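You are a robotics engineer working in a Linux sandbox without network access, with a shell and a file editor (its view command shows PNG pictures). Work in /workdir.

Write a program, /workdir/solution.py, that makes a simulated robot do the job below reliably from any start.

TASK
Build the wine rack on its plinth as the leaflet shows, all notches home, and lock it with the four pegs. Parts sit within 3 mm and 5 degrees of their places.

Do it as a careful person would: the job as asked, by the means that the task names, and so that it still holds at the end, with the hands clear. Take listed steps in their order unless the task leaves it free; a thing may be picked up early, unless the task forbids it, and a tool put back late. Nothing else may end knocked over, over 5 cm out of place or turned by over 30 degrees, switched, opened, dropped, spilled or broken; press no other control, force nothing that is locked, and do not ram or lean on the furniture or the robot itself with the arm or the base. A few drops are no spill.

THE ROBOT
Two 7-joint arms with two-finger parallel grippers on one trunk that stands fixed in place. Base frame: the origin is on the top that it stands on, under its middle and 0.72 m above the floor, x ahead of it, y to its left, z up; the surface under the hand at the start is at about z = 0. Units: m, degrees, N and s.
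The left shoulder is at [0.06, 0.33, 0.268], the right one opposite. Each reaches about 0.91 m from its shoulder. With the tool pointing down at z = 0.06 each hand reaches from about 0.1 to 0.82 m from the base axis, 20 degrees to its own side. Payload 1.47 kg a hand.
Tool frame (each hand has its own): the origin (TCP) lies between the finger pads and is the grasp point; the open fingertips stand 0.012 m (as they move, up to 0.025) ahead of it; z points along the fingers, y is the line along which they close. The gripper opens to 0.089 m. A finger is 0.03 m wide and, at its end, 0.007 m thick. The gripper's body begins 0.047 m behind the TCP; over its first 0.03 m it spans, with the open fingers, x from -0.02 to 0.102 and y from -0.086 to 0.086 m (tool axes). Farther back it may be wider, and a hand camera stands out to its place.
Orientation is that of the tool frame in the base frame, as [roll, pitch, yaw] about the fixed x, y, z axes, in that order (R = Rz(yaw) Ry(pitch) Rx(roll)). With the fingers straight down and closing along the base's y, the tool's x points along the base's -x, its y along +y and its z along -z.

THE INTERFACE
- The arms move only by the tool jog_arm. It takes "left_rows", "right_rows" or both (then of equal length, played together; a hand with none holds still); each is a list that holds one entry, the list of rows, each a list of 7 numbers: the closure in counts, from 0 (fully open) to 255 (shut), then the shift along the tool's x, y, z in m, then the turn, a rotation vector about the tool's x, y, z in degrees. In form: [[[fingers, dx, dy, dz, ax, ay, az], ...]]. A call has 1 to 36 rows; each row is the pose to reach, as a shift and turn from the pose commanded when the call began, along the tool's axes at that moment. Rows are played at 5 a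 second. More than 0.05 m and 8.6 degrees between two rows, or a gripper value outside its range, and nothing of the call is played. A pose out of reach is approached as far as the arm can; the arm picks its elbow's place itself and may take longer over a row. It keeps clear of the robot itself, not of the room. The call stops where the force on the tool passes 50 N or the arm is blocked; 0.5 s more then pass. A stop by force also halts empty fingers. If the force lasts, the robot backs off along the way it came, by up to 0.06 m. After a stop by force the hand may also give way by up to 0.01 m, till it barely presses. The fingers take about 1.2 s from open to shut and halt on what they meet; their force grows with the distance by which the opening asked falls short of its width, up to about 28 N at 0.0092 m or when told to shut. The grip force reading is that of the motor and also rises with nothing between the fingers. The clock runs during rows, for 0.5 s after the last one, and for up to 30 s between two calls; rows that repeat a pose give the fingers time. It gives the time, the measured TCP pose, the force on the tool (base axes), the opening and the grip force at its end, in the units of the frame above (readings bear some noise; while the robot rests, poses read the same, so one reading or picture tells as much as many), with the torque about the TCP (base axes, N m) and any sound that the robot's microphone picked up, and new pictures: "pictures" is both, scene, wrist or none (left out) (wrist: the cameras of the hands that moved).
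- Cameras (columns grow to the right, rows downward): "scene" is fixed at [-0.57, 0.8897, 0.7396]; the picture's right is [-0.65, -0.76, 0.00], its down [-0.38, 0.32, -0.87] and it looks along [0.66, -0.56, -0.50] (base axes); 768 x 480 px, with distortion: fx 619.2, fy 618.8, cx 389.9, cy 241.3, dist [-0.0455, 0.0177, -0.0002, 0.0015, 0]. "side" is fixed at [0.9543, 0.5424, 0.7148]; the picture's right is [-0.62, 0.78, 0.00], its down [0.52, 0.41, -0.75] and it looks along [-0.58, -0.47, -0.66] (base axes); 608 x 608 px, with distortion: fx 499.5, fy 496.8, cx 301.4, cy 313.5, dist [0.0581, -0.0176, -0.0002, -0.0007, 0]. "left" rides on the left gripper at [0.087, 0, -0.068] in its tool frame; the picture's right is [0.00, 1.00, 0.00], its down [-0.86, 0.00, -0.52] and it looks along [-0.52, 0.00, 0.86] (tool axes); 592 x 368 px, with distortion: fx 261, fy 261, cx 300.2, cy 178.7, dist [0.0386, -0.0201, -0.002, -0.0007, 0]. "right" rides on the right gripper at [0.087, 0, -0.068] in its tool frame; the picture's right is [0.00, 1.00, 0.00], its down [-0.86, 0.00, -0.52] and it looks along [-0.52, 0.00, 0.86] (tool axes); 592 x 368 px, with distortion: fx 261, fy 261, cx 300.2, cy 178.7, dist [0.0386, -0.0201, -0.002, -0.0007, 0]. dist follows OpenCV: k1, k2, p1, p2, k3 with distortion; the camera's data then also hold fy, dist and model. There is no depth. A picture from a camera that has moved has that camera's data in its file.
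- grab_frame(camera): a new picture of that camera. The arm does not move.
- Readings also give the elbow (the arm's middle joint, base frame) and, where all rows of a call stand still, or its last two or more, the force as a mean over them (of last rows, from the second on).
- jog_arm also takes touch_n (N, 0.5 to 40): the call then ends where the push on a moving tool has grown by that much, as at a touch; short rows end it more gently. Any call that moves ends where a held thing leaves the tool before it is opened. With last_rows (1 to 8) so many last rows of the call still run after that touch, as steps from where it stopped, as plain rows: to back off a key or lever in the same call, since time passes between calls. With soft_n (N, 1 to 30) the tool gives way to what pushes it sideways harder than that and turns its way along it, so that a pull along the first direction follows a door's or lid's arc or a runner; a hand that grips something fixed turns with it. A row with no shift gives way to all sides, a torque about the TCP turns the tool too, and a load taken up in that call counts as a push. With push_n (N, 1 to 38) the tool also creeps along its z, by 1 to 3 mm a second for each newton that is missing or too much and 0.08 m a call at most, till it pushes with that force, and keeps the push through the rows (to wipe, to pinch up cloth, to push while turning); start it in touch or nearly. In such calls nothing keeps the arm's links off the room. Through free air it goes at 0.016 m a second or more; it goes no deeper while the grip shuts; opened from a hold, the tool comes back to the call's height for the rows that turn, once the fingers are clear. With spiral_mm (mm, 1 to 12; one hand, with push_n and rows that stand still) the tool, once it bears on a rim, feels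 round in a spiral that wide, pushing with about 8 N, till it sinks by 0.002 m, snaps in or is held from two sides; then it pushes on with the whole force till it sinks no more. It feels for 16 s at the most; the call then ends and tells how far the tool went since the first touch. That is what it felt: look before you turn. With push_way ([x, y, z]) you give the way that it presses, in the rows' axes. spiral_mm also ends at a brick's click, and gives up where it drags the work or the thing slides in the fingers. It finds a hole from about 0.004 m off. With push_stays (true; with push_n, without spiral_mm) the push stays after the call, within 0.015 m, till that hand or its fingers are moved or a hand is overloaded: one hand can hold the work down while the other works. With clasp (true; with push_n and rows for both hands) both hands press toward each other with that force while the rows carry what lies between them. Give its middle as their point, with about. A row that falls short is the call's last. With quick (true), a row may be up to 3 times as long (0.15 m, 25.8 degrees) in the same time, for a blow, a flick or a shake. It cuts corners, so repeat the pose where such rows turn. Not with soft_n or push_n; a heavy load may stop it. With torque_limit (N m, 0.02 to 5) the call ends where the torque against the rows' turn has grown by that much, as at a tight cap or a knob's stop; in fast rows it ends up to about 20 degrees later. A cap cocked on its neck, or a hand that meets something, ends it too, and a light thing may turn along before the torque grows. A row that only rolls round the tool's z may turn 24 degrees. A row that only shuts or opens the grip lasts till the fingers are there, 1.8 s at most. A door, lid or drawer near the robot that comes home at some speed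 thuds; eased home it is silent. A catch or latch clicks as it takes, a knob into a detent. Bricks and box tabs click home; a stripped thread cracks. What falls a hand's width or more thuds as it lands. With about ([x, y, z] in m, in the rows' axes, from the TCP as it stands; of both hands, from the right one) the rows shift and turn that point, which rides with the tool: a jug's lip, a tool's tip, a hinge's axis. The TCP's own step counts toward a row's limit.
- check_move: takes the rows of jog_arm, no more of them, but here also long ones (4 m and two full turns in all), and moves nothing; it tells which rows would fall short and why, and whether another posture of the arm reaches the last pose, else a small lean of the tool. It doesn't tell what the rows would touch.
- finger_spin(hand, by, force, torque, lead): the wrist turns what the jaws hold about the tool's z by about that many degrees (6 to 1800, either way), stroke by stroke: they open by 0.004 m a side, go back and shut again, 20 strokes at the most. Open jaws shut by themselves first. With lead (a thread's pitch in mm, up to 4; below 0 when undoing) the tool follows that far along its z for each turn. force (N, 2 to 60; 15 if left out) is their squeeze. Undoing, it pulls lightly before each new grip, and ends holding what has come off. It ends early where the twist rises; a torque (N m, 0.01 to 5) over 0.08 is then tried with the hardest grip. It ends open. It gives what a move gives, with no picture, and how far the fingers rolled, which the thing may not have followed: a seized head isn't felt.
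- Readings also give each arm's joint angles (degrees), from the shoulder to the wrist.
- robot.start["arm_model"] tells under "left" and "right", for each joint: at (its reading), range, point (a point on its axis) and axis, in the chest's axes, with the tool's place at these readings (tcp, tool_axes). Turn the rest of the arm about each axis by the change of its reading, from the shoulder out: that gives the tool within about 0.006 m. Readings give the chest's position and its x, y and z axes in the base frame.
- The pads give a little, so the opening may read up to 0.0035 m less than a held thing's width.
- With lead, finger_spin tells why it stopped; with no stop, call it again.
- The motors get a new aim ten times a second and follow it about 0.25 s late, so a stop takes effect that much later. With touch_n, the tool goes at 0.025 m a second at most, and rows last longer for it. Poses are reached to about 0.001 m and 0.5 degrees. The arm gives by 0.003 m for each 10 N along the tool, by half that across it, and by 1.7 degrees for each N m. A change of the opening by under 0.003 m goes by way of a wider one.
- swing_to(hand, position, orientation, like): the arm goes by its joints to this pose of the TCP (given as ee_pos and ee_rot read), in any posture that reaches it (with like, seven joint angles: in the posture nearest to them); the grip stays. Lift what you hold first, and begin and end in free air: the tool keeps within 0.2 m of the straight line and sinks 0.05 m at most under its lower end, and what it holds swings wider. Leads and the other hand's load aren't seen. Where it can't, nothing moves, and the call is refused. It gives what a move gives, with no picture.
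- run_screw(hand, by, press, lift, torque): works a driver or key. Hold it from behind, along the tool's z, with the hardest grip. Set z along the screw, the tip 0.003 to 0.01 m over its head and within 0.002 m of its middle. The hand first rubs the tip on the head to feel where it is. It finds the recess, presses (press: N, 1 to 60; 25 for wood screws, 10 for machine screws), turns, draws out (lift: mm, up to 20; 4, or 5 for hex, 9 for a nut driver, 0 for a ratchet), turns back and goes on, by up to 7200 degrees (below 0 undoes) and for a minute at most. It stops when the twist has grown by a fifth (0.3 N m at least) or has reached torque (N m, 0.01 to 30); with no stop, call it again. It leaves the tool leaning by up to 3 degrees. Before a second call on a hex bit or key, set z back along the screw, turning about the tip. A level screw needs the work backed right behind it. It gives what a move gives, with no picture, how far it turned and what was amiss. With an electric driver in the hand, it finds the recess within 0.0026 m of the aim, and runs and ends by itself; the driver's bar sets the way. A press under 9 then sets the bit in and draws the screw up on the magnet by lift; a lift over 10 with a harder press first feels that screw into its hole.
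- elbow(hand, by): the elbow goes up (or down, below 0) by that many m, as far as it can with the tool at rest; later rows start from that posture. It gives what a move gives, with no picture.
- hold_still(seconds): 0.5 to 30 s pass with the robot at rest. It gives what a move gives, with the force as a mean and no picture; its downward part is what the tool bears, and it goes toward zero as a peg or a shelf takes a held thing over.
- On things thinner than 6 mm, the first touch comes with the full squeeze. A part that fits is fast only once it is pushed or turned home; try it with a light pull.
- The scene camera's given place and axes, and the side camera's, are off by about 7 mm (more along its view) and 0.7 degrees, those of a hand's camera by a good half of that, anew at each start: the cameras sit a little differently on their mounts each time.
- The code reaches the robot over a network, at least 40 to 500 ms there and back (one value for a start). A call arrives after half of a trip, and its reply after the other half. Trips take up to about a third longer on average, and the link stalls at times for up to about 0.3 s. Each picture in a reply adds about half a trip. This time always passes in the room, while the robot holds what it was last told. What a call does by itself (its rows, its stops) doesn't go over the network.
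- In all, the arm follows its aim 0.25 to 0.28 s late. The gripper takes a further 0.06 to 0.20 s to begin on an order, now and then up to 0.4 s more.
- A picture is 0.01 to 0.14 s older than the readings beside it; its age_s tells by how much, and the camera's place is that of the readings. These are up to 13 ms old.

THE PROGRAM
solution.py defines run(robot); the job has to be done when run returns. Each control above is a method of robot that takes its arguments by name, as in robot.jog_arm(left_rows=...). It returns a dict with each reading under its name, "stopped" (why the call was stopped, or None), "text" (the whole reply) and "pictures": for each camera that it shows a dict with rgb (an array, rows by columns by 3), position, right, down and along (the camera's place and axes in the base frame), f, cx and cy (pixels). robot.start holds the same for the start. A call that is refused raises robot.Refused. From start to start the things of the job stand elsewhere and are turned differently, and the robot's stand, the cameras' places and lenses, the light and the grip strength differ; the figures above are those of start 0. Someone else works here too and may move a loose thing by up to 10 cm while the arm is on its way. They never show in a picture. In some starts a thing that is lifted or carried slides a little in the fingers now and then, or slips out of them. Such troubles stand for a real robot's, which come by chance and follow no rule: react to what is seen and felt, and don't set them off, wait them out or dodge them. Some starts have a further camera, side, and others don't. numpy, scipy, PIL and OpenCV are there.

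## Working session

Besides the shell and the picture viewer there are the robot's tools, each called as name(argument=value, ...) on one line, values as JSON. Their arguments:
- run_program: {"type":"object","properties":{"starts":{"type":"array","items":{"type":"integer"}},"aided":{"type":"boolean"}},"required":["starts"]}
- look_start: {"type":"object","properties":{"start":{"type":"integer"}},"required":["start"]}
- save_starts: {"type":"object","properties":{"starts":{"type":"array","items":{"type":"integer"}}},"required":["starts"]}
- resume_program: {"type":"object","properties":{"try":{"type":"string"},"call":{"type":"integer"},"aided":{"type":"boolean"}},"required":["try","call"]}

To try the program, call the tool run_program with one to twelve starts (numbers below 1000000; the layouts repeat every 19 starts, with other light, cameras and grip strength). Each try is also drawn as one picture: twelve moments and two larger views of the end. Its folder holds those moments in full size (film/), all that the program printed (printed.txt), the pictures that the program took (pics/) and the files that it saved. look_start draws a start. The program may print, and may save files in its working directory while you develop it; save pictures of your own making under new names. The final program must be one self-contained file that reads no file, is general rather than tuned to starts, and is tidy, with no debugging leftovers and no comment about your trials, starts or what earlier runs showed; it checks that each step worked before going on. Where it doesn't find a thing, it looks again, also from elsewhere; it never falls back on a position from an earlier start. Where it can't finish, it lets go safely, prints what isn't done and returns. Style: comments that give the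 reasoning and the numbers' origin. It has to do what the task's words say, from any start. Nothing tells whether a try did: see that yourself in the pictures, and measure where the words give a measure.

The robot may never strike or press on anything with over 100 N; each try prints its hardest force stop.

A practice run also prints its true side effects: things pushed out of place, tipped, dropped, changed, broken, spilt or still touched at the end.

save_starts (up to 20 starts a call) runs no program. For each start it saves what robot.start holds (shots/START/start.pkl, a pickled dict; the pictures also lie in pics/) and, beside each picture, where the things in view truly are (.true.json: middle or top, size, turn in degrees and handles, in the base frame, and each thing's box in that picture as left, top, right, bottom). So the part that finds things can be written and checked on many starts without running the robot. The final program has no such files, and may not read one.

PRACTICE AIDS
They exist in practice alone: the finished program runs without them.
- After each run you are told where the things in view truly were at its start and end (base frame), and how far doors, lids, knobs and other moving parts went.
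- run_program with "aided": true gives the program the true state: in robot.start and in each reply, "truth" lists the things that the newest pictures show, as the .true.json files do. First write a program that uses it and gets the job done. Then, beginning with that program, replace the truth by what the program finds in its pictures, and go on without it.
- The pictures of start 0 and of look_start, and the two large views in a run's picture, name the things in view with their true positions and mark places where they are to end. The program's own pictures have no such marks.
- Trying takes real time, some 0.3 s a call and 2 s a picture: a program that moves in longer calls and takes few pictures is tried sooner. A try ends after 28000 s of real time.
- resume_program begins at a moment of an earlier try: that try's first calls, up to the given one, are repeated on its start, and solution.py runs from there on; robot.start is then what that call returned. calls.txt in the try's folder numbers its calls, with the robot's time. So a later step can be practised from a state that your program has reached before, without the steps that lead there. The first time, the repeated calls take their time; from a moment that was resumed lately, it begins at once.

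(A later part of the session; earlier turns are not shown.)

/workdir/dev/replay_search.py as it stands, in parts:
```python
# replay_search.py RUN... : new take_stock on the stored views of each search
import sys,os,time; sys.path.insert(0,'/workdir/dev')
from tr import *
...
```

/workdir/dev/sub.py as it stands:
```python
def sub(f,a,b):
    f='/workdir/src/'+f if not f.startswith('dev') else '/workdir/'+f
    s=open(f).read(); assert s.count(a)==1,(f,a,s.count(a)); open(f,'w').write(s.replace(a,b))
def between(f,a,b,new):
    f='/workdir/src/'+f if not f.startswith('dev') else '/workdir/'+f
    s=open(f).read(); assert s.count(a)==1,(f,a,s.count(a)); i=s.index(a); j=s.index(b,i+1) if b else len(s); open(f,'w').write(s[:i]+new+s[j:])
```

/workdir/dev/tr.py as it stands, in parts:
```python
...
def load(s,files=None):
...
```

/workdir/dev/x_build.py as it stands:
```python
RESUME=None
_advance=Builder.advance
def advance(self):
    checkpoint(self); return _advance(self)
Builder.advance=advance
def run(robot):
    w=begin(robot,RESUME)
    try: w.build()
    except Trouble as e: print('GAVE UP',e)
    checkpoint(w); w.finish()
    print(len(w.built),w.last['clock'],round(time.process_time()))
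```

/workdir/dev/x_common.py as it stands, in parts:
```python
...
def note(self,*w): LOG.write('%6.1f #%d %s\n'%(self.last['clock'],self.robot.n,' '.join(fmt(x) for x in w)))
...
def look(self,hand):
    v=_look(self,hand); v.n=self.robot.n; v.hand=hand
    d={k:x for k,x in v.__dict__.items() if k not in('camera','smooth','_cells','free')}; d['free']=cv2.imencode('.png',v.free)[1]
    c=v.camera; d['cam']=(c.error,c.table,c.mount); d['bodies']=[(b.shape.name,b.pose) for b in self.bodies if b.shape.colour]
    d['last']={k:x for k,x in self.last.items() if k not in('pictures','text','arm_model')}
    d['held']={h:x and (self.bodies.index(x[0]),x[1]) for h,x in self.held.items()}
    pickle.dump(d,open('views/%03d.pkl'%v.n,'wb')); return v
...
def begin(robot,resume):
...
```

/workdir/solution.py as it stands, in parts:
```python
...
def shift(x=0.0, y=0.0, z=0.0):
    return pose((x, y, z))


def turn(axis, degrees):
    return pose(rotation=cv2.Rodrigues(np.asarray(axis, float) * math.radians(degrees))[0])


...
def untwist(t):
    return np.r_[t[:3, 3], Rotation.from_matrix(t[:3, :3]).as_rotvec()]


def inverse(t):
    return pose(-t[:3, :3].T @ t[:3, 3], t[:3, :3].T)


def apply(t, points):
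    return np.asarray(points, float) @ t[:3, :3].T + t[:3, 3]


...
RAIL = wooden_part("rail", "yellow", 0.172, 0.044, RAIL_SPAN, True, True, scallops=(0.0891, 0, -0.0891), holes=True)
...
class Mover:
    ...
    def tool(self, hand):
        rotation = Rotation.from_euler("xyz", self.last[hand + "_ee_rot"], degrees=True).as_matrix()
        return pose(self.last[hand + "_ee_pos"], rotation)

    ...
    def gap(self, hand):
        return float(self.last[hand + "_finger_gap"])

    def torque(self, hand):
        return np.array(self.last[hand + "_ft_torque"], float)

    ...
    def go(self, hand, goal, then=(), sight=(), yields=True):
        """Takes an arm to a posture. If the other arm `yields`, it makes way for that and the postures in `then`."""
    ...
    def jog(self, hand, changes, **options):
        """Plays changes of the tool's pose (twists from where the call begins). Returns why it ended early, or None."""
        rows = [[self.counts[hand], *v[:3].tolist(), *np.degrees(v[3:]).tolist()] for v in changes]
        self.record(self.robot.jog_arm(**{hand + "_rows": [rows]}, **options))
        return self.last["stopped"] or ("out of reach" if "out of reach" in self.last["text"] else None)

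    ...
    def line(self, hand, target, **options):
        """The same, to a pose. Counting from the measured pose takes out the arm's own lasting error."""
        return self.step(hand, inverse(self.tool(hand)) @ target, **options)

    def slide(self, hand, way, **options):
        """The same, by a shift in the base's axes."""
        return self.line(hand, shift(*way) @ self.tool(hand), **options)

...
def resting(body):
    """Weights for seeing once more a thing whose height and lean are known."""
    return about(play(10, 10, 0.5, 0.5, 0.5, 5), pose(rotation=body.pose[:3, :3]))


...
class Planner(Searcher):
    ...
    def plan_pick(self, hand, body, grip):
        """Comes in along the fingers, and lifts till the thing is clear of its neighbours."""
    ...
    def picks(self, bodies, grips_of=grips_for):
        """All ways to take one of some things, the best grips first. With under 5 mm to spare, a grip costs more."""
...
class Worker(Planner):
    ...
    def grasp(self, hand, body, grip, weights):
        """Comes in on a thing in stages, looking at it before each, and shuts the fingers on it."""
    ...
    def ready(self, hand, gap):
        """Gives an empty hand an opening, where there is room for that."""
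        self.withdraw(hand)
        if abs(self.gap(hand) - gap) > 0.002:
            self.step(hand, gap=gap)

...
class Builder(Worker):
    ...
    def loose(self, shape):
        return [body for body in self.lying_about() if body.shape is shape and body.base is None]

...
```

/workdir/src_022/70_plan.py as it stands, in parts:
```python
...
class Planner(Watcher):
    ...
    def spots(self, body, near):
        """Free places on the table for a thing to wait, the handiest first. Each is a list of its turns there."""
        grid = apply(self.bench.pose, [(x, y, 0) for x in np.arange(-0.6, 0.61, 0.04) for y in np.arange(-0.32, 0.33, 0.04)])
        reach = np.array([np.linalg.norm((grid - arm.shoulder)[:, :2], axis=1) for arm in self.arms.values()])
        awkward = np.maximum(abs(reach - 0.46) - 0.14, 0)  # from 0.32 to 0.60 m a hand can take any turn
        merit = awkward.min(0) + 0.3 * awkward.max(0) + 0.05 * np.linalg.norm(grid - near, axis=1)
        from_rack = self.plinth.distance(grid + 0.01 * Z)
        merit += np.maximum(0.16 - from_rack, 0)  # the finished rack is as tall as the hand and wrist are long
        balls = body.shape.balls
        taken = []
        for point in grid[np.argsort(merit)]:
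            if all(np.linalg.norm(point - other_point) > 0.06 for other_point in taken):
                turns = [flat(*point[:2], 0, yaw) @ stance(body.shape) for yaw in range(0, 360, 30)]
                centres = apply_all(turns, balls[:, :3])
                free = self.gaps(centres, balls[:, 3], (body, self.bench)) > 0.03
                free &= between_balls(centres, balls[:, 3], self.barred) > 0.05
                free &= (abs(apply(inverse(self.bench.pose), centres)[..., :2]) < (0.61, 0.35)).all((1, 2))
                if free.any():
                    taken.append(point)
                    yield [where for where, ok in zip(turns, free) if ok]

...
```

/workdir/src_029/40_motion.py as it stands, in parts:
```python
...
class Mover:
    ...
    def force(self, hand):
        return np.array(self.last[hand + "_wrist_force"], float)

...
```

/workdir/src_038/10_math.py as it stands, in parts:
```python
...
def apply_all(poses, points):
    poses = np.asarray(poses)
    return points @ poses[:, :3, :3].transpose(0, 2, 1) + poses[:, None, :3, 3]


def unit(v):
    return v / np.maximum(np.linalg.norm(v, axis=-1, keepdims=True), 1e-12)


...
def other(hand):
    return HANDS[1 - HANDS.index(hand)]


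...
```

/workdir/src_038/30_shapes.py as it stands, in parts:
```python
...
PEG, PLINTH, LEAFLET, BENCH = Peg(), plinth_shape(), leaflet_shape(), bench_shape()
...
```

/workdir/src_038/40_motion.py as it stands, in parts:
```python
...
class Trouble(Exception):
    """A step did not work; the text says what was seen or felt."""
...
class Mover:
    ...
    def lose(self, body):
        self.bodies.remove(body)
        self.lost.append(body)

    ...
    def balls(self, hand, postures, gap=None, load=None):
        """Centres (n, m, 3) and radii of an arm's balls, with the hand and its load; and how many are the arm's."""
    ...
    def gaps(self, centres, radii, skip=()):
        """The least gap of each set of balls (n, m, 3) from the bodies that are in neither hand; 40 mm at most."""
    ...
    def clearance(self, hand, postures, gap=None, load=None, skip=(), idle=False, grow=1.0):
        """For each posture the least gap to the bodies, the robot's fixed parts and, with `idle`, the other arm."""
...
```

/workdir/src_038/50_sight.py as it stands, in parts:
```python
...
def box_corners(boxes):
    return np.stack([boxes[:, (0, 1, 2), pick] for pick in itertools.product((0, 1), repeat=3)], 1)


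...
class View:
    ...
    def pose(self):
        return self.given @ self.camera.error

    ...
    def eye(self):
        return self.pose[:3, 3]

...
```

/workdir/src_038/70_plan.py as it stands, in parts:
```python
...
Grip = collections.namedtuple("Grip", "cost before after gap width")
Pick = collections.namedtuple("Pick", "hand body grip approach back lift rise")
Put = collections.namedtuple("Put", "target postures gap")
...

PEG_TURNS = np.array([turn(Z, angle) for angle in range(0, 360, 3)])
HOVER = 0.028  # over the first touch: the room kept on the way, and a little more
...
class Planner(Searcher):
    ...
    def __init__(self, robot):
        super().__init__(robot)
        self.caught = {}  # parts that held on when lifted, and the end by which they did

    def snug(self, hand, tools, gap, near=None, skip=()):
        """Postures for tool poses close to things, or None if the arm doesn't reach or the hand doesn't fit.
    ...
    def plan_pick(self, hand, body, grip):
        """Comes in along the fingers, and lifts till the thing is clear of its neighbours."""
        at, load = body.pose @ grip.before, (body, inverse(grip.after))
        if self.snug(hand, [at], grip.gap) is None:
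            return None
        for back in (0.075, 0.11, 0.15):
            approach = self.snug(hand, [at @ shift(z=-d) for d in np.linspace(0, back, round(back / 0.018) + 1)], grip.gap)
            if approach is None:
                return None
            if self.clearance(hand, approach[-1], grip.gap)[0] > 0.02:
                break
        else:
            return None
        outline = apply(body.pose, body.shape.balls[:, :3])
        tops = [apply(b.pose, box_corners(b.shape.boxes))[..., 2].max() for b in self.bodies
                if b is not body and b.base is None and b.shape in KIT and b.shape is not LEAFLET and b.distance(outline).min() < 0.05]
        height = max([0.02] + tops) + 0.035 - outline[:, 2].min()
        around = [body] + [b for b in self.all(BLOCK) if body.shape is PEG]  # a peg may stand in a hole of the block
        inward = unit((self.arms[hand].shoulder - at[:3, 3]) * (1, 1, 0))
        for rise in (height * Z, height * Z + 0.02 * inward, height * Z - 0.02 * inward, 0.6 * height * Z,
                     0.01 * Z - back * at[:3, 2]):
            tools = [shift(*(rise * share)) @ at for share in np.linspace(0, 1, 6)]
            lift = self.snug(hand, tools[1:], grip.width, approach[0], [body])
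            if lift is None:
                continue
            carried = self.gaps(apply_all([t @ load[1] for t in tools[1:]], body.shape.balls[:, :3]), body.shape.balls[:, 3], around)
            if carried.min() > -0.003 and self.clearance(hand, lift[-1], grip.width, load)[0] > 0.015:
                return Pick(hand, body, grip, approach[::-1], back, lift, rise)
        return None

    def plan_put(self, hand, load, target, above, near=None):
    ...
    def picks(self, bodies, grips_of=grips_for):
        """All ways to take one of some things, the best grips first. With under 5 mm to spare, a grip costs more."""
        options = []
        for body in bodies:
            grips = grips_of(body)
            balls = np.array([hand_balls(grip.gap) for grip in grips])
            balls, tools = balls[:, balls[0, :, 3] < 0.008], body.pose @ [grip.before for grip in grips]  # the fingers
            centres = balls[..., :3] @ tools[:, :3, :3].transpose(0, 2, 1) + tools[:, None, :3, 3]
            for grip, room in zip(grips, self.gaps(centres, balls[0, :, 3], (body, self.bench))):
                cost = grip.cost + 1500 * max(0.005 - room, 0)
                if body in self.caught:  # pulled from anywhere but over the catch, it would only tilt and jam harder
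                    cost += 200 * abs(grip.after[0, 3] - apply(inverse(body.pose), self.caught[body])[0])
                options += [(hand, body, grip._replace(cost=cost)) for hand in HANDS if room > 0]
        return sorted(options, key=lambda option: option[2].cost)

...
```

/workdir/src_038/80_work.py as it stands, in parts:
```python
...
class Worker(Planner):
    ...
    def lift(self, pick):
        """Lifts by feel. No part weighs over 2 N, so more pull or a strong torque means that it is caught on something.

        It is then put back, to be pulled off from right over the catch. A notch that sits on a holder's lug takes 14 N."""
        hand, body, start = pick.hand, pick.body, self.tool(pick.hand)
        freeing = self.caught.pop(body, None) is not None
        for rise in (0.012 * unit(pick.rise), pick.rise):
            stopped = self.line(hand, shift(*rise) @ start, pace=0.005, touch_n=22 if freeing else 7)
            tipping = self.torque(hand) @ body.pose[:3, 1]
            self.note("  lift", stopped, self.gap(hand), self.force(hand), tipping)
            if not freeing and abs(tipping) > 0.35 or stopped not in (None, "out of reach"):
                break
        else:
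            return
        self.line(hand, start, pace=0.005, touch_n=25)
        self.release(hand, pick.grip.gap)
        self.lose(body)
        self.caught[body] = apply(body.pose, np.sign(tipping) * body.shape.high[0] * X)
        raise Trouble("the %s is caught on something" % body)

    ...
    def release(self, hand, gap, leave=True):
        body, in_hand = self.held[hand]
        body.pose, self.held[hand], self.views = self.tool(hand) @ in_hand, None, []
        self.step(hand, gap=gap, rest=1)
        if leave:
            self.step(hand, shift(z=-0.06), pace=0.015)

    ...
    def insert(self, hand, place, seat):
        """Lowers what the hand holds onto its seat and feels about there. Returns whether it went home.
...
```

View /workdir/v/a.png

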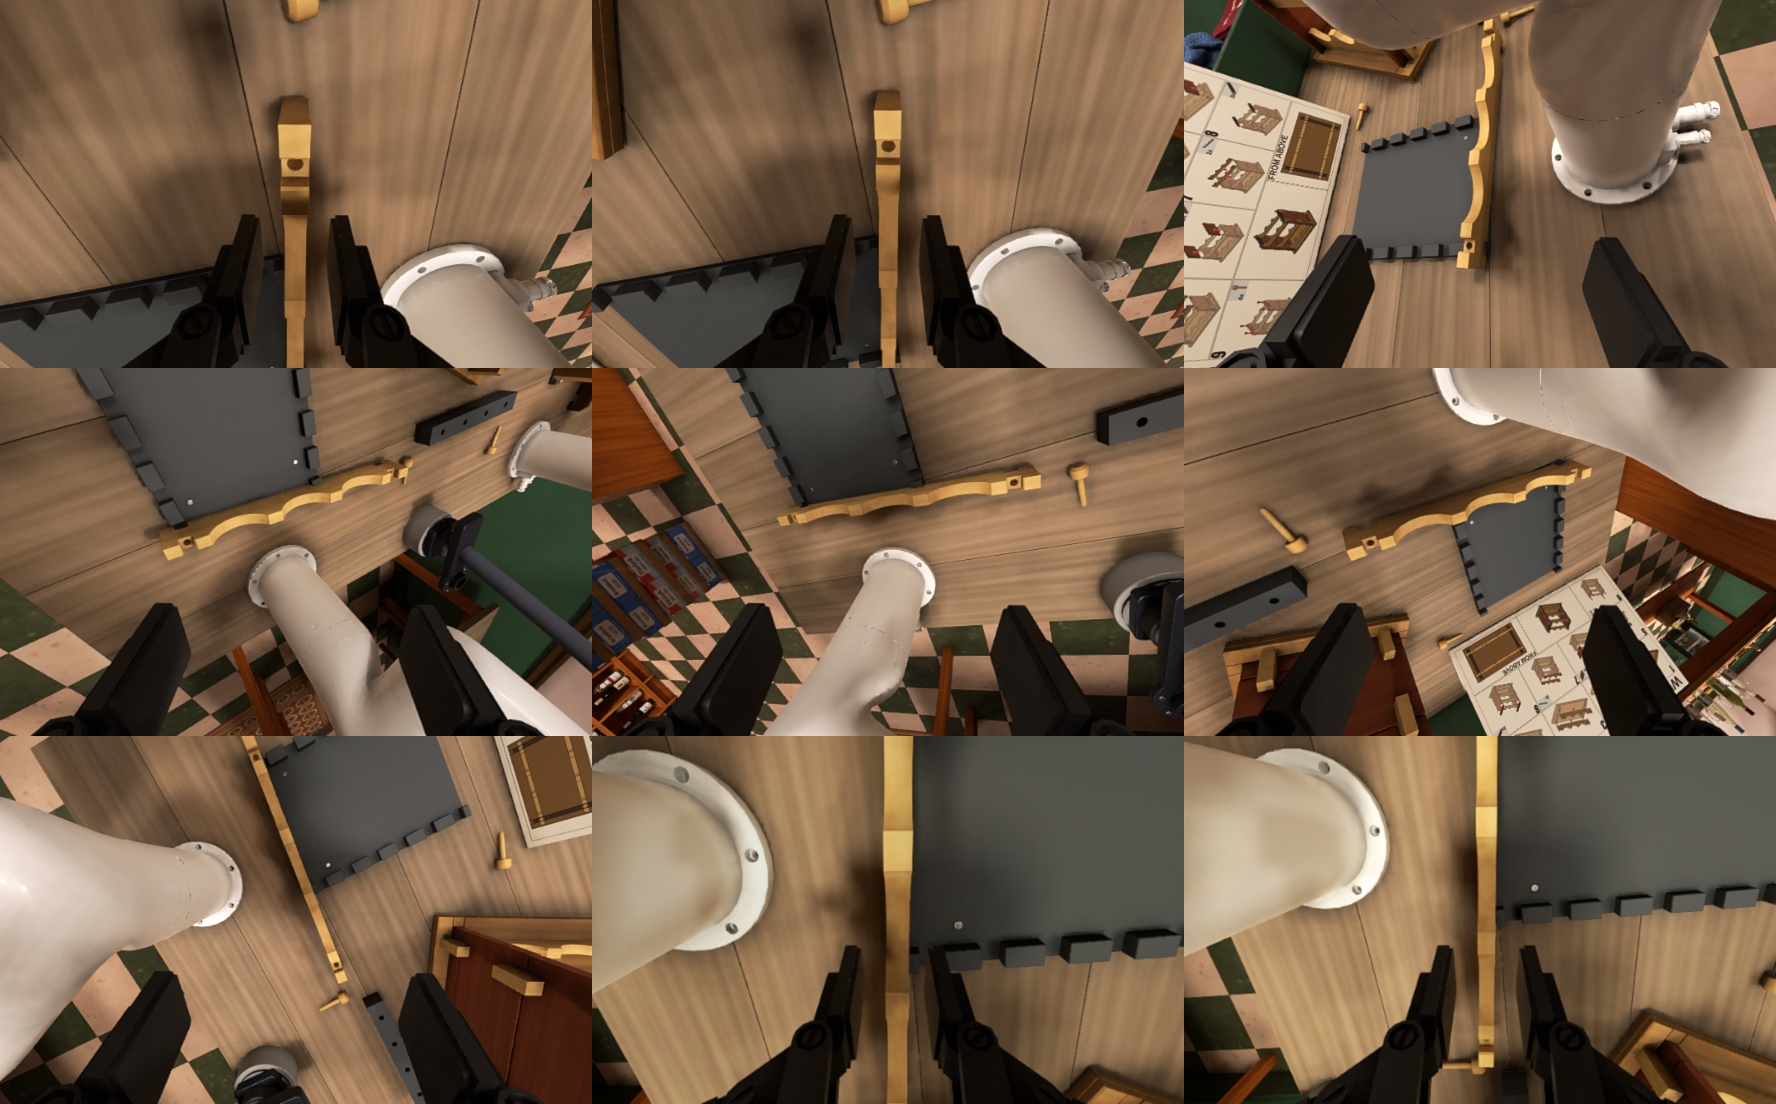

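```bash
cd /workdir && cat dev/build.sh && cat > dev/x_jam.py <<'E'
RESUME=('038_start99',406)
MODE='pry'
def run(robot):
    w=begin(robot,RESUME)
    body=min(w.loose(RAIL),key=lambda b:np.linalg.norm(b.middle-(0.203,0.284,0.028)))
    end=1 if MODE in('pull','rock') else -1
    w.caught[body]=apply(body.pose,end*0.172*X)
    pick=next(filter(None,(w.plan_pick(*o) for o in w.picks([body]))))
    hand,grip=pick.hand,pick.grip
    w.note('take',hand,grip.before,pick.rise)
    w.ready(hand,grip.gap); w.go(hand,pick.approach[0],then=[*pick.approach,*pick.lift])
    w.grasp(hand,body,grip,resting(body))
    start=w.tool(hand); where=start@w.held[hand][1]
    def log(tag,st): w.note(tag,str(st)[:30],w.gap(hand),(w.tool(hand)-start)[:3,3],w.force(hand),w.torque(hand))
    if MODE=='pry':
        pivot=where@shift(0.148,0,0.005)
        for a in range(2,31,2):
            log('pry %d'%a,w.line(hand,pivot@turn(Y,a)@inverse(pivot)@start,pace=0.005))
            if a%10==0: w.robot.grab_frame(camera='scene')
        for i in range(3): log('up',w.slide(hand,0.008*Z,pace=0.005))
    if MODE=='pull':
        for z in np.arange(0.003,0.03,0.003): log('pull %.3f'%z,w.line(hand,shift(z=z)@start,pace=0.003))
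    if MODE=='rock':
        pivot=where@shift(0.148,0,0.005); to_tool=inverse(w.tool(hand))
        for i in range(3):
            here=w.tool(hand); to_tool=inverse(here)
            rows=[untwist(to_tool@pivot@turn(X,a)@inverse(pivot)@here) for a in (0,6,12,6,0,-6,-12,-6,0,0)]
            log('rock',w.jog(hand,rows,push_n=15,push_way=to_tool[:3,2].tolist()))
    w.robot.grab_frame(camera='scene'); w.look(hand)
E
dev/build.sh dev/x_common.py dev/x_jam.py 2>&1 | tail -2; tail -5 solution.py
```

```text
#!/bin/bash
# build.sh extra.py -> solution.py = src/*.py + extra ; dev/k.py = src only
cd /workdir; cat src/[0-8]*.py > dev/k.py; cat dev/k.py "$@" > solution.py
        for i in range(3):
            here=w.tool(hand); to_tool=inverse(here)
            rows=[untwist(to_tool@pivot@turn(X,a)@inverse(pivot)@here) for a in (0,6,12,6,0,-6,-12,-6,0,0)]
            log('rock',w.jog(hand,rows,push_n=15,push_way=to_tool[:3,2].tolist()))
    w.robot.grab_frame(camera='scene'); w.look(hand)
```

resume_program(try="038_start99", call=406)

```text
start 99: the program ran to its end; ended at 737 s after 31 calls; force stops 0; side effects: slot rail1 a is still touched; picture: runs/039_start99/film.png
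truly, at the start (base frame, m): rack plinth middle [0.464, -0.048, 0.011], turned -28.0 degrees; notched runner middle [0.475, -0.527, 0.015], turned 163.0 degrees; notched runner middle [0.094, -0.243, 0.015], turned -168.0 degrees; scalloped rail middle [0.204, 0.284, 0.029], turned -95.0 degrees; scalloped rail middle [0.266, 0.34, 0.028], turned -90.0 degrees; side panel middle [0.469, -0.287, 0.059], turned 0.0 degrees; side panel middle [0.469, -0.339, 0.059], turned 0.0 degrees; scalloped rail middle [0.308, 0.34, 0.028], turned -90.0 degrees; scalloped rail middle [0.35, 0.34, 0.028], turned -90.0 degrees; side panel middle [0.469, -0.391, 0.059], turned 0.0 degrees; side panel middle [0.469, -0.443, 0.059], turned 0.0 degrees; scalloped rail middle [0.392, 0.34, 0.028], turned -90.0 degrees; scalloped rail middle [0.434, 0.34, 0.028], turned -90.0 degrees; dark top bar middle [0.3, -0.365, 0.023], turned -90.0 degrees; dark top bar middle [0.196, -0.496, 0.017], turned -30.0 degrees; locking peg middle [0.479, 0.172, 0.007], turned -22.0 degrees
truly, at the end (base frame, m): rack plinth middle [0.464, -0.048, 0.011], turned -28.0 degrees; notched runner middle [0.333, 0.023, 0.028], turned -118.0 degrees; notched runner middle [0.594, -0.117, 0.028], turned 62.0 degrees; scalloped rail middle [0.208, 0.314, 0.13], turned -95.0 degrees; scalloped rail middle [0.433, -0.103, 0.152], turned 152.0 degrees; side panel middle [0.594, -0.116, 0.098], turned 62.0 degrees; side panel middle [0.333, 0.023, 0.098], turned 62.0 degrees; scalloped rail middle [0.494, 0.011, 0.152], turned 152.0 degrees; scalloped rail middle [0.433, -0.104, 0.044], turned -28.0 degrees; side panel middle [0.333, 0.024, 0.206], turned 62.0 degrees; side panel middle [0.594, -0.115,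 0.206], turned 62.0 degrees; scalloped rail middle [0.494, 0.011, 0.044], turned -28.0 degrees; scalloped rail middle [0.494, 0.011, 0.26], turned -28.0 degrees; dark top bar middle [0.3, -0.365, 0.023], turned -90.0 degrees; dark top bar middle [0.196, -0.496, 0.017], turned -30.0 degrees; locking peg middle [0.479, 0.172, 0.007], turned -22.0 degrees
```

```bash
cd /workdir; cut -c1-170 runs/039_start99/log.txt | grep -v " hop "; ls runs/039_start99/pics | tail
```

```text
 700.7 #406 take left (-130.2 0.0 38.6 | 180.00 -12.00 0.00) [0.     0.     0.0426]
 706.2 #409   measure rail 0.792 67 0.642 (0.1 -0.5 -0.1 | -0.29 -0.10 -0.06)
 708.1 #411   measure rail 0.777 131 0.638 (-0.0 -0.4 -0.1 | -0.42 -0.04 -0.00)
 712.2 #413   down None (-1.2 0.5 -0.3 | -0.24 0.09 -0.30) [ 0.  -0.8  1.4]
 713.9 #414   shut 0.014 28.100 (-1.4 -0.0 0.3 | -0.16 0.19 -0.20) [-0.5 -0.4  0.3]
 714.9 #415 pry 2 None 0.014 [0.0005 0.0015 0.0056] [ -3.2  -8.1 -11.3] [-0.04  0.18 -0.05]
 716.2 #416 pry 4 None 0.014 [0.0017 0.0031 0.0191] [  6.6  -5.5 -13.4] [-0.28 -0.21 -0.06]
 717.5 #417 pry 6 None 0.014 [0.0017 0.0048 0.0288] [  6.6  -8.2 -15.6] [-0.17 -0.36 -0.05]
 718.8 #418 pry 8 None 0.014 [0.0012 0.0075 0.0397] [  9.5  -6.1 -11.8] [ 0.   -0.38 -0.02]
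 719.9 #419 pry 10 None 0.014 [0.0003 0.0099 0.0485] [ 10.   -3.2 -10.3] [ 0.04 -0.5  -0.3 ]
 721.3 #421 pry 12 None 0.014 [0.0031 0.0127 0.059 ] [ 6.7 -4.1 -7.1] [ 0.08 -0.43 -0.14]
 722.5 #422 pry 14 None 0.014 [0.0013 0.0157 0.0674] [ 7.1 -2.1 -2.5] [ 0.18 -0.49 -0.35]
 723.5 #423 pry 16 None 0.014 [-0.0004  0.0199  0.0755] [ 0.2 -0.2 -0.6] [ 0.04 -0.03 -0.03]
 725.0 #424 pry 18 None 0.014 [0.0034 0.0242 0.0859] [-0.6 -0.5 -0.8] [-0.1   0.01  0.  ]
 726.1 #425 pry 20 None 0.014 [0.0033 0.0279 0.094 ] [ 0.6 -0.2 -1.2] [-0.09  0.01 -0.03]
 727.6 #427 pry 22 None 0.014 [0.0029 0.0324 0.1017] [-0.1  0.5 -1.7] [-0.13 -0.03 -0.02]
 728.9 #428 pry 24 None 0.014 [0.0041 0.0375 0.1118] [ 0.   0.1 -0.5] [-0.13 -0.03 -0.01]
 730.0 #429 pry 26 None 0.014 [0.0048 0.0414 0.1182] [ 0.2 -0.2 -0.9] [-0.09 -0.02  0.  ]
 731.3 #430 pry 28 None 0.014 [0.0043 0.0481 0.1277] [0.  0.2 0.5] [-0.09  0.    0.02]
 732.4 #431 pry 30 None 0.014 [0.0063 0.054  0.1356] [-0.2  0.1 -1.3] [-0.08  0.01  0.  ]
 733.8 #433 up None 0.014 [0.0071 0.0538 0.1434] [ 0.2  0.7 -0.2] [-0.12  0.01  0.01]
 734.9 #434 up None 0.014 [0.0069 0.0535 0.1515] [-0.6  0.  -1.1] [-0.07  0.02  0.01]
 735.9 #435 up None 0.014 [0.007  0.0531 0.1589] [ 0.4 -0.2 -1.2] [-0.12  0.    0.01]
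468_scene.json
468_scene.png
474_scene.json
474_scene.png
480_scene.json
480_scene.png
484_scene.json
484_scene.png
485_left.json
485_left.png
```

```bash
cd /workdir && sed -i "s/^MODE=.*/MODE='rock'/" dev/x_jam.py && dev/build.sh dev/x_common.py dev/x_jam.py
```

```text
(no output)
```

resume_program(try="038_start99", call=406)

```text
start 99: the program ran to its end; ended at 722 s after 14 calls; force stops 0; side effects: slot rail1 a is still touched; picture: runs/040_start99/film.png
truly, at the start (base frame, m): rack plinth middle [0.464, -0.048, 0.011], turned -28.0 degrees; notched runner middle [0.475, -0.527, 0.015], turned 163.0 degrees; notched runner middle [0.094, -0.243, 0.015], turned -168.0 degrees; scalloped rail middle [0.204, 0.284, 0.029], turned -95.0 degrees; scalloped rail middle [0.266, 0.34, 0.028], turned -90.0 degrees; side panel middle [0.469, -0.287, 0.059], turned 0.0 degrees; side panel middle [0.469, -0.339, 0.059], turned 0.0 degrees; scalloped rail middle [0.308, 0.34, 0.028], turned -90.0 degrees; scalloped rail middle [0.35, 0.34, 0.028], turned -90.0 degrees; side panel middle [0.469, -0.391, 0.059], turned 0.0 degrees; side panel middle [0.469, -0.443, 0.059], turned 0.0 degrees; scalloped rail middle [0.392, 0.34, 0.028], turned -90.0 degrees; scalloped rail middle [0.434, 0.34, 0.028], turned -90.0 degrees; dark top bar middle [0.3, -0.365, 0.023], turned -90.0 degrees; dark top bar middle [0.196, -0.496, 0.017], turned -30.0 degrees; locking peg middle [0.479, 0.172, 0.007], turned -22.0 degrees
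truly, at the end (base frame, m): rack plinth middle [0.464, -0.048, 0.011], turned -28.0 degrees; notched runner middle [0.333, 0.023, 0.028], turned -118.0 degrees; notched runner middle [0.594, -0.117, 0.028], turned 62.0 degrees; scalloped rail middle [0.202, 0.284, 0.028], turned -96.0 degrees; scalloped rail middle [0.433, -0.103, 0.152], turned 152.0 degrees; side panel middle [0.594, -0.116, 0.098], turned 62.0 degrees; side panel middle [0.333, 0.023, 0.098], turned 62.0 degrees; scalloped rail middle [0.494, 0.011, 0.152], turned 152.0 degrees; scalloped rail middle [0.433, -0.104, 0.044], turned -28.0 degrees; side panel middle [0.333, 0.024, 0.206], turned 62.0 degrees; side panel middle [0.594, -0.115, 0.206], turned 62.0 degrees; scalloped rail middle [0.494, 0.011, 0.044], turned -28.0 degrees; scalloped rail middle [0.494, 0.011, 0.26], turned -28.0 degrees; dark top bar middle [0.3, -0.365, 0.023], turned -90.0 degrees; dark top bar middle [0.196, -0.496, 0.017], turned -30.0 degrees; locking peg middle [0.479, 0.172, 0.007], turned -22.0 degrees
```

```bash
cd /workdir; cut -c1-170 runs/040_start99/log.txt | grep -v " hop "; sed -i "s/^MODE=.*/MODE='pull'/" dev/x_jam.py && dev/build.sh dev/x_common.py dev/x_jam.py
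```

```text
 700.7 #406 take left (143.6 -0.0 38.9 | 180.00 -48.00 180.00) [0.     0.     0.0426]
 707.9 #410   measure rail 0.780 80 0.563 (0.4 -0.1 0.1 | -0.30 0.10 0.08)
 709.8 #412   measure rail 0.780 160 0.563 (-0.4 -0.1 0.1 | -0.37 0.22 -0.03)
 713.8 #414   down None (0.3 -0.5 0.5 | 0.16 -0.04 -0.36) [-0.8 -1.1  0.1]
 715.4 #415   shut 0.014 27.700 (-0.1 -1.2 0.6 | 0.12 -0.04 0.03) [ 2.1 -0.4  0.1]
 717.3 #416 rock out of reach 0.014 [-0.0021 -0.0003  0.0031] [  7.4  -1.1 -14.5] [0.09 0.27 0.03]
 719.2 #417 rock out of reach 0.014 [-0.0023 -0.0005  0.0049] [  6.2  -3.4 -15.2] [ 0.1   0.07 -0.28]
 721.1 #418 rock out of reach 0.014 [-0.0022 -0.0006  0.007 ] [ 6.2 -1.4 -7.3] [ 0.32 -0.08 -0.39]
```

resume_program(try="038_start99", call=406)

```text
start 99: the program ran to its end; ended at 726 s after 20 calls; force stops 0; side effects: slot rail1 a is still touched; picture: runs/041_start99/film.png
truly, at the start (base frame, m): rack plinth middle [0.464, -0.048, 0.011], turned -28.0 degrees; notched runner middle [0.475, -0.527, 0.015], turned 163.0 degrees; notched runner middle [0.094, -0.243, 0.015], turned -168.0 degrees; scalloped rail middle [0.204, 0.284, 0.029], turned -95.0 degrees; scalloped rail middle [0.266, 0.34, 0.028], turned -90.0 degrees; side panel middle [0.469, -0.287, 0.059], turned 0.0 degrees; side panel middle [0.469, -0.339, 0.059], turned 0.0 degrees; scalloped rail middle [0.308, 0.34, 0.028], turned -90.0 degrees; scalloped rail middle [0.35, 0.34, 0.028], turned -90.0 degrees; side panel middle [0.469, -0.391, 0.059], turned 0.0 degrees; side panel middle [0.469, -0.443, 0.059], turned 0.0 degrees; scalloped rail middle [0.392, 0.34, 0.028], turned -90.0 degrees; scalloped rail middle [0.434, 0.34, 0.028], turned -90.0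 degrees; dark top bar middle [0.3, -0.365, 0.023], turned -90.0 degrees; dark top bar middle [0.196, -0.496, 0.017], turned -30.0 degrees; locking peg middle [0.479, 0.172, 0.007], turned -22.0 degrees
truly, at the end (base frame, m): rack plinth middle [0.464, -0.048, 0.011], turned -28.0 degrees; notched runner middle [0.333, 0.023, 0.028], turned -118.0 degrees; notched runner middle [0.594, -0.117, 0.028], turned 62.0 degrees; scalloped rail middle [0.202, 0.284, 0.029], turned -96.0 degrees; scalloped rail middle [0.433, -0.103, 0.152], turned 152.0 degrees; side panel middle [0.594, -0.116, 0.098], turned 62.0 degrees; side panel middle [0.333, 0.023, 0.098], turned 62.0 degrees; scalloped rail middle [0.494, 0.011, 0.152], turned 152.0 degrees; scalloped rail middle [0.433, -0.104, 0.044], turned -28.0 degrees; side panel middle [0.333, 0.024, 0.206], turned 62.0 degrees; side panel middle [0.594, -0.115, 0.206], turned 62.0 degrees; scalloped rail middle [0.494, 0.011, 0.044], turned -28.0 degrees; scalloped rail middle [0.494, 0.011, 0.26], turned -28.0 degrees; dark top bar middle [0.3, -0.365, 0.023], turned -90.0 degrees; dark top bar middle [0.196, -0.496, 0.017], turned -30.0 degrees; locking peg middle [0.479, 0.172, 0.007], turned -22.0 degrees
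```

```bash
cd /workdir; cut -c1-170 runs/041_start99/log.txt | grep -v " hop "
```

```text
 700.7 #406 take left (143.6 -0.0 38.9 | 180.00 -48.00 180.00) [0.     0.     0.0426]
 708.1 #410   measure rail 0.771 80 0.562 (0.5 0.0 0.1 | -0.25 0.13 0.06)
 709.9 #412   measure rail 0.769 163 0.546 (-0.7 -0.1 0.0 | -0.39 0.27 -0.03)
 713.9 #414   down None (0.7 0.3 0.3 | 0.02 -0.12 -0.02) [-0.8 -1.1  0.1]
 715.5 #415   shut 0.014 27.700 (0.5 -1.1 0.3 | 0.15 -0.23 0.31) [ 5.1 -1.4  0. ]
 716.4 #416 pull 0.003 None 0.014 [0.0003 0.     0.    ] [ 3.7  0.  -6.6] [-0.02 -0.13 -0.1 ]
 717.7 #417 pull 0.006 None 0.014 [ 0.0003 -0.0001  0.0025] [  7.4  -0.8 -21.9] [ 0.37 -0.3  -0.11]
 719.0 #418 pull 0.009 None 0.014 [ 0.0007 -0.0001  0.0096] [  5.4   0.9 -21.2] [ 0.24 -0.26 -0.13]
 719.9 #419 pull 0.012 None 0.014 [0.0006 0.0001 0.0127] [  9.5  -2.6 -20.7] [ 0.18 -0.4  -0.17]
 721.0 #420 pull 0.015 None 0.014 [0.0008 0.0002 0.0164] [ 11.5  -2.5 -14.5] [ 0.13 -0.6  -0.2 ]
 721.9 #421 pull 0.018 None 0.014 [0.0009 0.0002 0.0166] [ 12.3  -1.3 -19.4] [ 0.12 -0.58 -0.26]
 723.0 #422 pull 0.021 None 0.015 [0.0003 0.     0.0204] [ 11.8  -1.5 -18.7] [ 0.11 -0.57 -0.2 ]
 724.0 #423 pull 0.024 None 0.015 [-0.001   0.      0.0246] [ 12.9  -1.3 -17.2] [ 0.15 -0.54 -0.1 ]
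 724.9 #424 pull 0.027 None 0.015 [-0.0011 -0.0001  0.0277] [  8.4  -0.6 -14. ] [ 0.09 -0.37 -0.07]
```

```bash
cd /workdir && grep -n -E "\.back\b|\.rise\b|caught" src/*.py && cat dev/sub.py && cat > /tmp/e.py <<'E'
import sys; sys.path.insert(0,'/workdir/dev')
from sub import *
sub('70_plan.py','''Pick = collections.namedtuple("Pick", "hand body grip approach back lift rise")''',
'''# `approach` and `lift` are postures; `moves` are the stages of the lift, as changes of pose in the base frame.
Pick = collections.namedtuple("Pick", "hand body grip approach lift moves")''')
sub('70_plan.py','''self.caught = {}  # parts that held on when lifted, and the end by which they did''',
'''self.caught = {}  # parts that held on when lifted, and the end by which to take them next''')
sub('70_plan.py','''        for rise in (height * Z, height * Z + 0.02 * inward, height * Z - 0.02 * inward, 0.6 * height * Z,
                     0.01 * Z - back * at[:3, 2]):
            tools = [shift(*(rise * share)) @ at for share in np.linspace(0, 1, 6)]
            lift = self.snug(hand, tools[1:], grip.width, approach[0], [body])
            if lift is None:
                continue
            carried = self.gaps(apply_all([t @ load[1] for t in tools[1:]], body.shape.balls[:, :3]), body.shape.balls[:, 3], around)
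            if carried.min() > -0.003 and self.clearance(hand, lift[-1], grip.width, load)[0] > 0.015:
                return Pick(hand, body, grip, approach[::-1], back, lift, rise)
        return None
''','''        rises = height * Z, height * Z + 0.02 * inward, height * Z - 0.02 * inward, 0.6 * height * Z, 0.01 * Z - back * at[:3, 2]
        levers = [lever_moves(body, at[:3, 3]), []] if body in self.caught and body.shape is not PEG else [[]]
        for lever, rise in itertools.product(levers, rises):
            freed = lever[-1] if lever else np.eye(4)
            tools = [shift(*(rise * share)) @ freed @ at for share in np.linspace(0.2, 1, 5)]
            lift = self.snug(hand, [move @ at for move in lever] + tools, grip.width, approach[0], [body])
            if lift is None:
                continue
            carried = self.gaps(apply_all([t @ load[1] for t in tools], balls[:, :3]), balls[:, 3], around)
            if carried.min() > -0.003 and self.clearance(hand, lift[-1], grip.width, load)[0] > 0.015:
                moves = lever + [shift(*way) @ freed for way in (0.012 * unit(rise), rise)]
                return Pick(hand, body, grip, approach[::-1], lift, moves)
        return None
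''')
sub('70_plan.py','''        outline = apply(body.pose, body.shape.balls[:, :3])
''','''        balls = body.shape.balls
        outline = apply(body.pose, balls[:, :3])
''')
sub('70_plan.py','''  # pulled from anywhere but over the catch, it would only tilt and jam harder
''','''
''')
sub('70_plan.py','''PEG_TURNS = np''','''def lever_moves(body, point):
    """Moves that lever a part up at a point, about its far lower corner.

    A notch that is jammed on a holder's lug holds more than the pads can pull, but comes off at a tilt of 16 degrees."""
    corners = apply(body.pose, box_corners(body.shape.bounds[None])[0])
    pivot = max(corners, key=lambda corner: np.linalg.norm((corner - point)[:2]) - corner[2])
    return [shift(*pivot) @ turn(unit(np.cross(point - pivot, Z)), angle) @ shift(*-pivot) for angle in (7, 14, 21)]


PEG_TURNS = np''')
between('80_work.py','''        It is then put back, to be pulled off''','''        raise Trouble("the %s is caught''','''        It is then put back, to be levered off with about 20 N by the end that has more room, or else by the other."""
        hand, body, start = pick.hand, pick.body, self.tool(pick.hand)
        freeing = self.caught.pop(body, None) is not None
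        for move in pick.moves:
            stopped = self.line(hand, move @ start, pace=0.005, touch_n=22 if freeing else 7)
            tipping = self.torque(hand) @ body.pose[:3, 1]
            self.note("  lift", stopped, self.gap(hand), self.force(hand), tipping)
            if not freeing and abs(tipping) > 0.35 or stopped not in (None, "out of reach"):
                break
        else:
            return
        self.line(hand, start, pace=0.005, touch_n=25)
        self.release(hand, pick.grip.gap)
        self.lose(body)
        points = body.shape.balls[:, :3]
        room = self.gaps(apply(body.pose, points)[:, None], np.zeros(1), [self.bench])
        end = np.sign(-pick.grip.after[0, 3] if freeing else points[:, 0] @ room)
        self.caught[body] = apply(body.pose, end * body.shape.high[0] * X)
''')
E
python3 /tmp/e.py; sed -n '/def lift/,/def align/p' src/80_work.py
```

```text
src/70_plan.py:176:        self.caught = {}  # parts that held on when lifted, and the end by which they did
src/70_plan.py:260:                if body in self.caught:  # pulled from anywhere but over the catch, it would only tilt and jam harder
src/70_plan.py:261:                    cost += 200 * abs(grip.after[0, 3] - apply(inverse(body.pose), self.caught[body])[0])
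src/70_plan.py:268:        for hand, body, grip in self.picks([body for body in bodies if body not in self.caught]):
src/80_work.py:102:        """Lifts by feel. No part weighs over 2 N, so more pull or a strong torque means that it is caught on something.
src/80_work.py:106:        freeing = self.caught.pop(body, None) is not None
src/80_work.py:107:        for rise in (0.012 * unit(pick.rise), pick.rise):
src/80_work.py:118:        self.caught[body] = apply(body.pose, np.sign(tipping) * body.shape.high[0] * X)
src/80_work.py:119:        raise Trouble("the %s is caught on something" % body)
def sub(f,a,b):
    f='/workdir/src/'+f if not f.startswith('dev') else '/workdir/'+f
    s=open(f).read(); assert s.count(a)==1,(f,a,s.count(a)); open(f,'w').write(s.replace(a,b))
def between(f,a,b,new):
    f='/workdir/src/'+f if not f.startswith('dev') else '/workdir/'+f
    s=open(f).read(); assert s.count(a)==1,(f,a,s.count(a)); i=s.index(a); j=s.index(b,i+1) if b else len(s); open(f,'w').write(s[:i]+new+s[j:])
    def lift(self, pick):
        """Lifts by feel. No part weighs over 2 N, so more pull or a strong torque means that it is caught on something.

        It is then put back, to be levered off with about 20 N by the end that has more room, or else by the other."""
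        hand, body, start = pick.hand, pick.body, self.tool(pick.hand)
        freeing = self.caught.pop(body, None) is not None
        for move in pick.moves:
            stopped = self.line(hand, move @ start, pace=0.005, touch_n=22 if freeing else 7)
            tipping = self.torque(hand) @ body.pose[:3, 1]
            self.note("  lift", stopped, self.gap(hand), self.force(hand), tipping)
            if not freeing and abs(tipping) > 0.35 or stopped not in (None, "out of reach"):
                break
        else:
            return
        self.line(hand, start, pace=0.005, touch_n=25)
        self.release(hand, pick.grip.gap)
        self.lose(body)
        points = body.shape.balls[:, :3]
        room = self.gaps(apply(body.pose, points)[:, None], np.zeros(1), [self.bench])
        end = np.sign(-pick.grip.after[0, 3] if freeing else points[:, 0] @ room)
        self.caught[body] = apply(body.pose, end * body.shape.high[0] * X)
        raise Trouble("the %s is caught on something" % body)

    def align(self, hand, place, slot, watched):
```

```bash
cd /workdir && sed "s/^RESUME=None/RESUME=('038_start99',406)/" dev/x_build.py > /tmp/x_res.py && dev/build.sh dev/x_common.py /tmp/x_res.py && python3 -c "import ast;ast.parse(open('solution.py').read())"
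```

```text
(no output)
```

resume_program(try="038_start99", call=406)

```text
start 99: the program ran to its end; ended at 1155 s after 267 calls; force stops 0; side effects: none; picture: runs/042_start99/film.png
truly, at the start (base frame, m): rack plinth middle [0.464, -0.048, 0.011], turned -28.0 degrees; notched runner middle [0.475, -0.527, 0.015], turned 163.0 degrees; notched runner middle [0.094, -0.243, 0.015], turned -168.0 degrees; scalloped rail middle [0.204, 0.284, 0.029], turned -95.0 degrees; scalloped rail middle [0.266, 0.34, 0.028], turned -90.0 degrees; side panel middle [0.469, -0.287, 0.059], turned 0.0 degrees; side panel middle [0.469, -0.339, 0.059], turned 0.0 degrees; scalloped rail middle [0.308, 0.34, 0.028], turned -90.0 degrees; scalloped rail middle [0.35, 0.34, 0.028], turned -90.0 degrees; side panel middle [0.469, -0.391, 0.059], turned 0.0 degrees; side panel middle [0.469, -0.443, 0.059], turned 0.0 degrees; scalloped rail middle [0.392, 0.34, 0.028], turned -90.0 degrees; scalloped rail middle [0.434, 0.34, 0.028], turned -90.0 degrees; dark top bar middle [0.3, -0.365, 0.023], turned -90.0 degrees; dark top bar middle [0.196, -0.496, 0.017], turned -30.0 degrees; locking peg middle [0.479, 0.172, 0.007], turned -22.0 degrees
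truly, at the end (base frame, m): rack plinth middle [0.464, -0.048, 0.011], turned -28.0 degrees; notched runner middle [0.333, 0.023, 0.028], turned -118.0 degrees; notched runner middle [0.594, -0.117, 0.028], turned 62.0 degrees; scalloped rail middle [0.432, -0.103, 0.26], turned 152.0 degrees; scalloped rail middle [0.433, -0.103, 0.152], turned 152.0 degrees; side panel middle [0.594, -0.116, 0.098], turned 62.0 degrees; side panel middle [0.333, 0.023, 0.098], turned 62.0 degrees; scalloped rail middle [0.494, 0.011, 0.152], turned 152.0 degrees; scalloped rail middle [0.433, -0.104, 0.044], turned -28.0 degrees; side panel middle [0.333, 0.024, 0.206], turned 62.0 degrees; side panel middle [0.594, -0.115, 0.206], turned 62.0 degrees; scalloped rail middle [0.494, 0.011, 0.044], turned -28.0 degrees; scalloped rail middle [0.494, 0.012, 0.26], turned -28.0 degrees; dark top bar middle [0.332, 0.025, 0.278], turned 62.0 degrees; dark top bar middle [0.594, -0.115, 0.278], turned -118.0 degrees; locking peg middle [0.624, -0.057, 0.282], turned -13.0 degrees
Setback: the rail at (0.204, 0.284, 0.028) is caught on something
The rack is built and pegged.
18 1155.0 52
```

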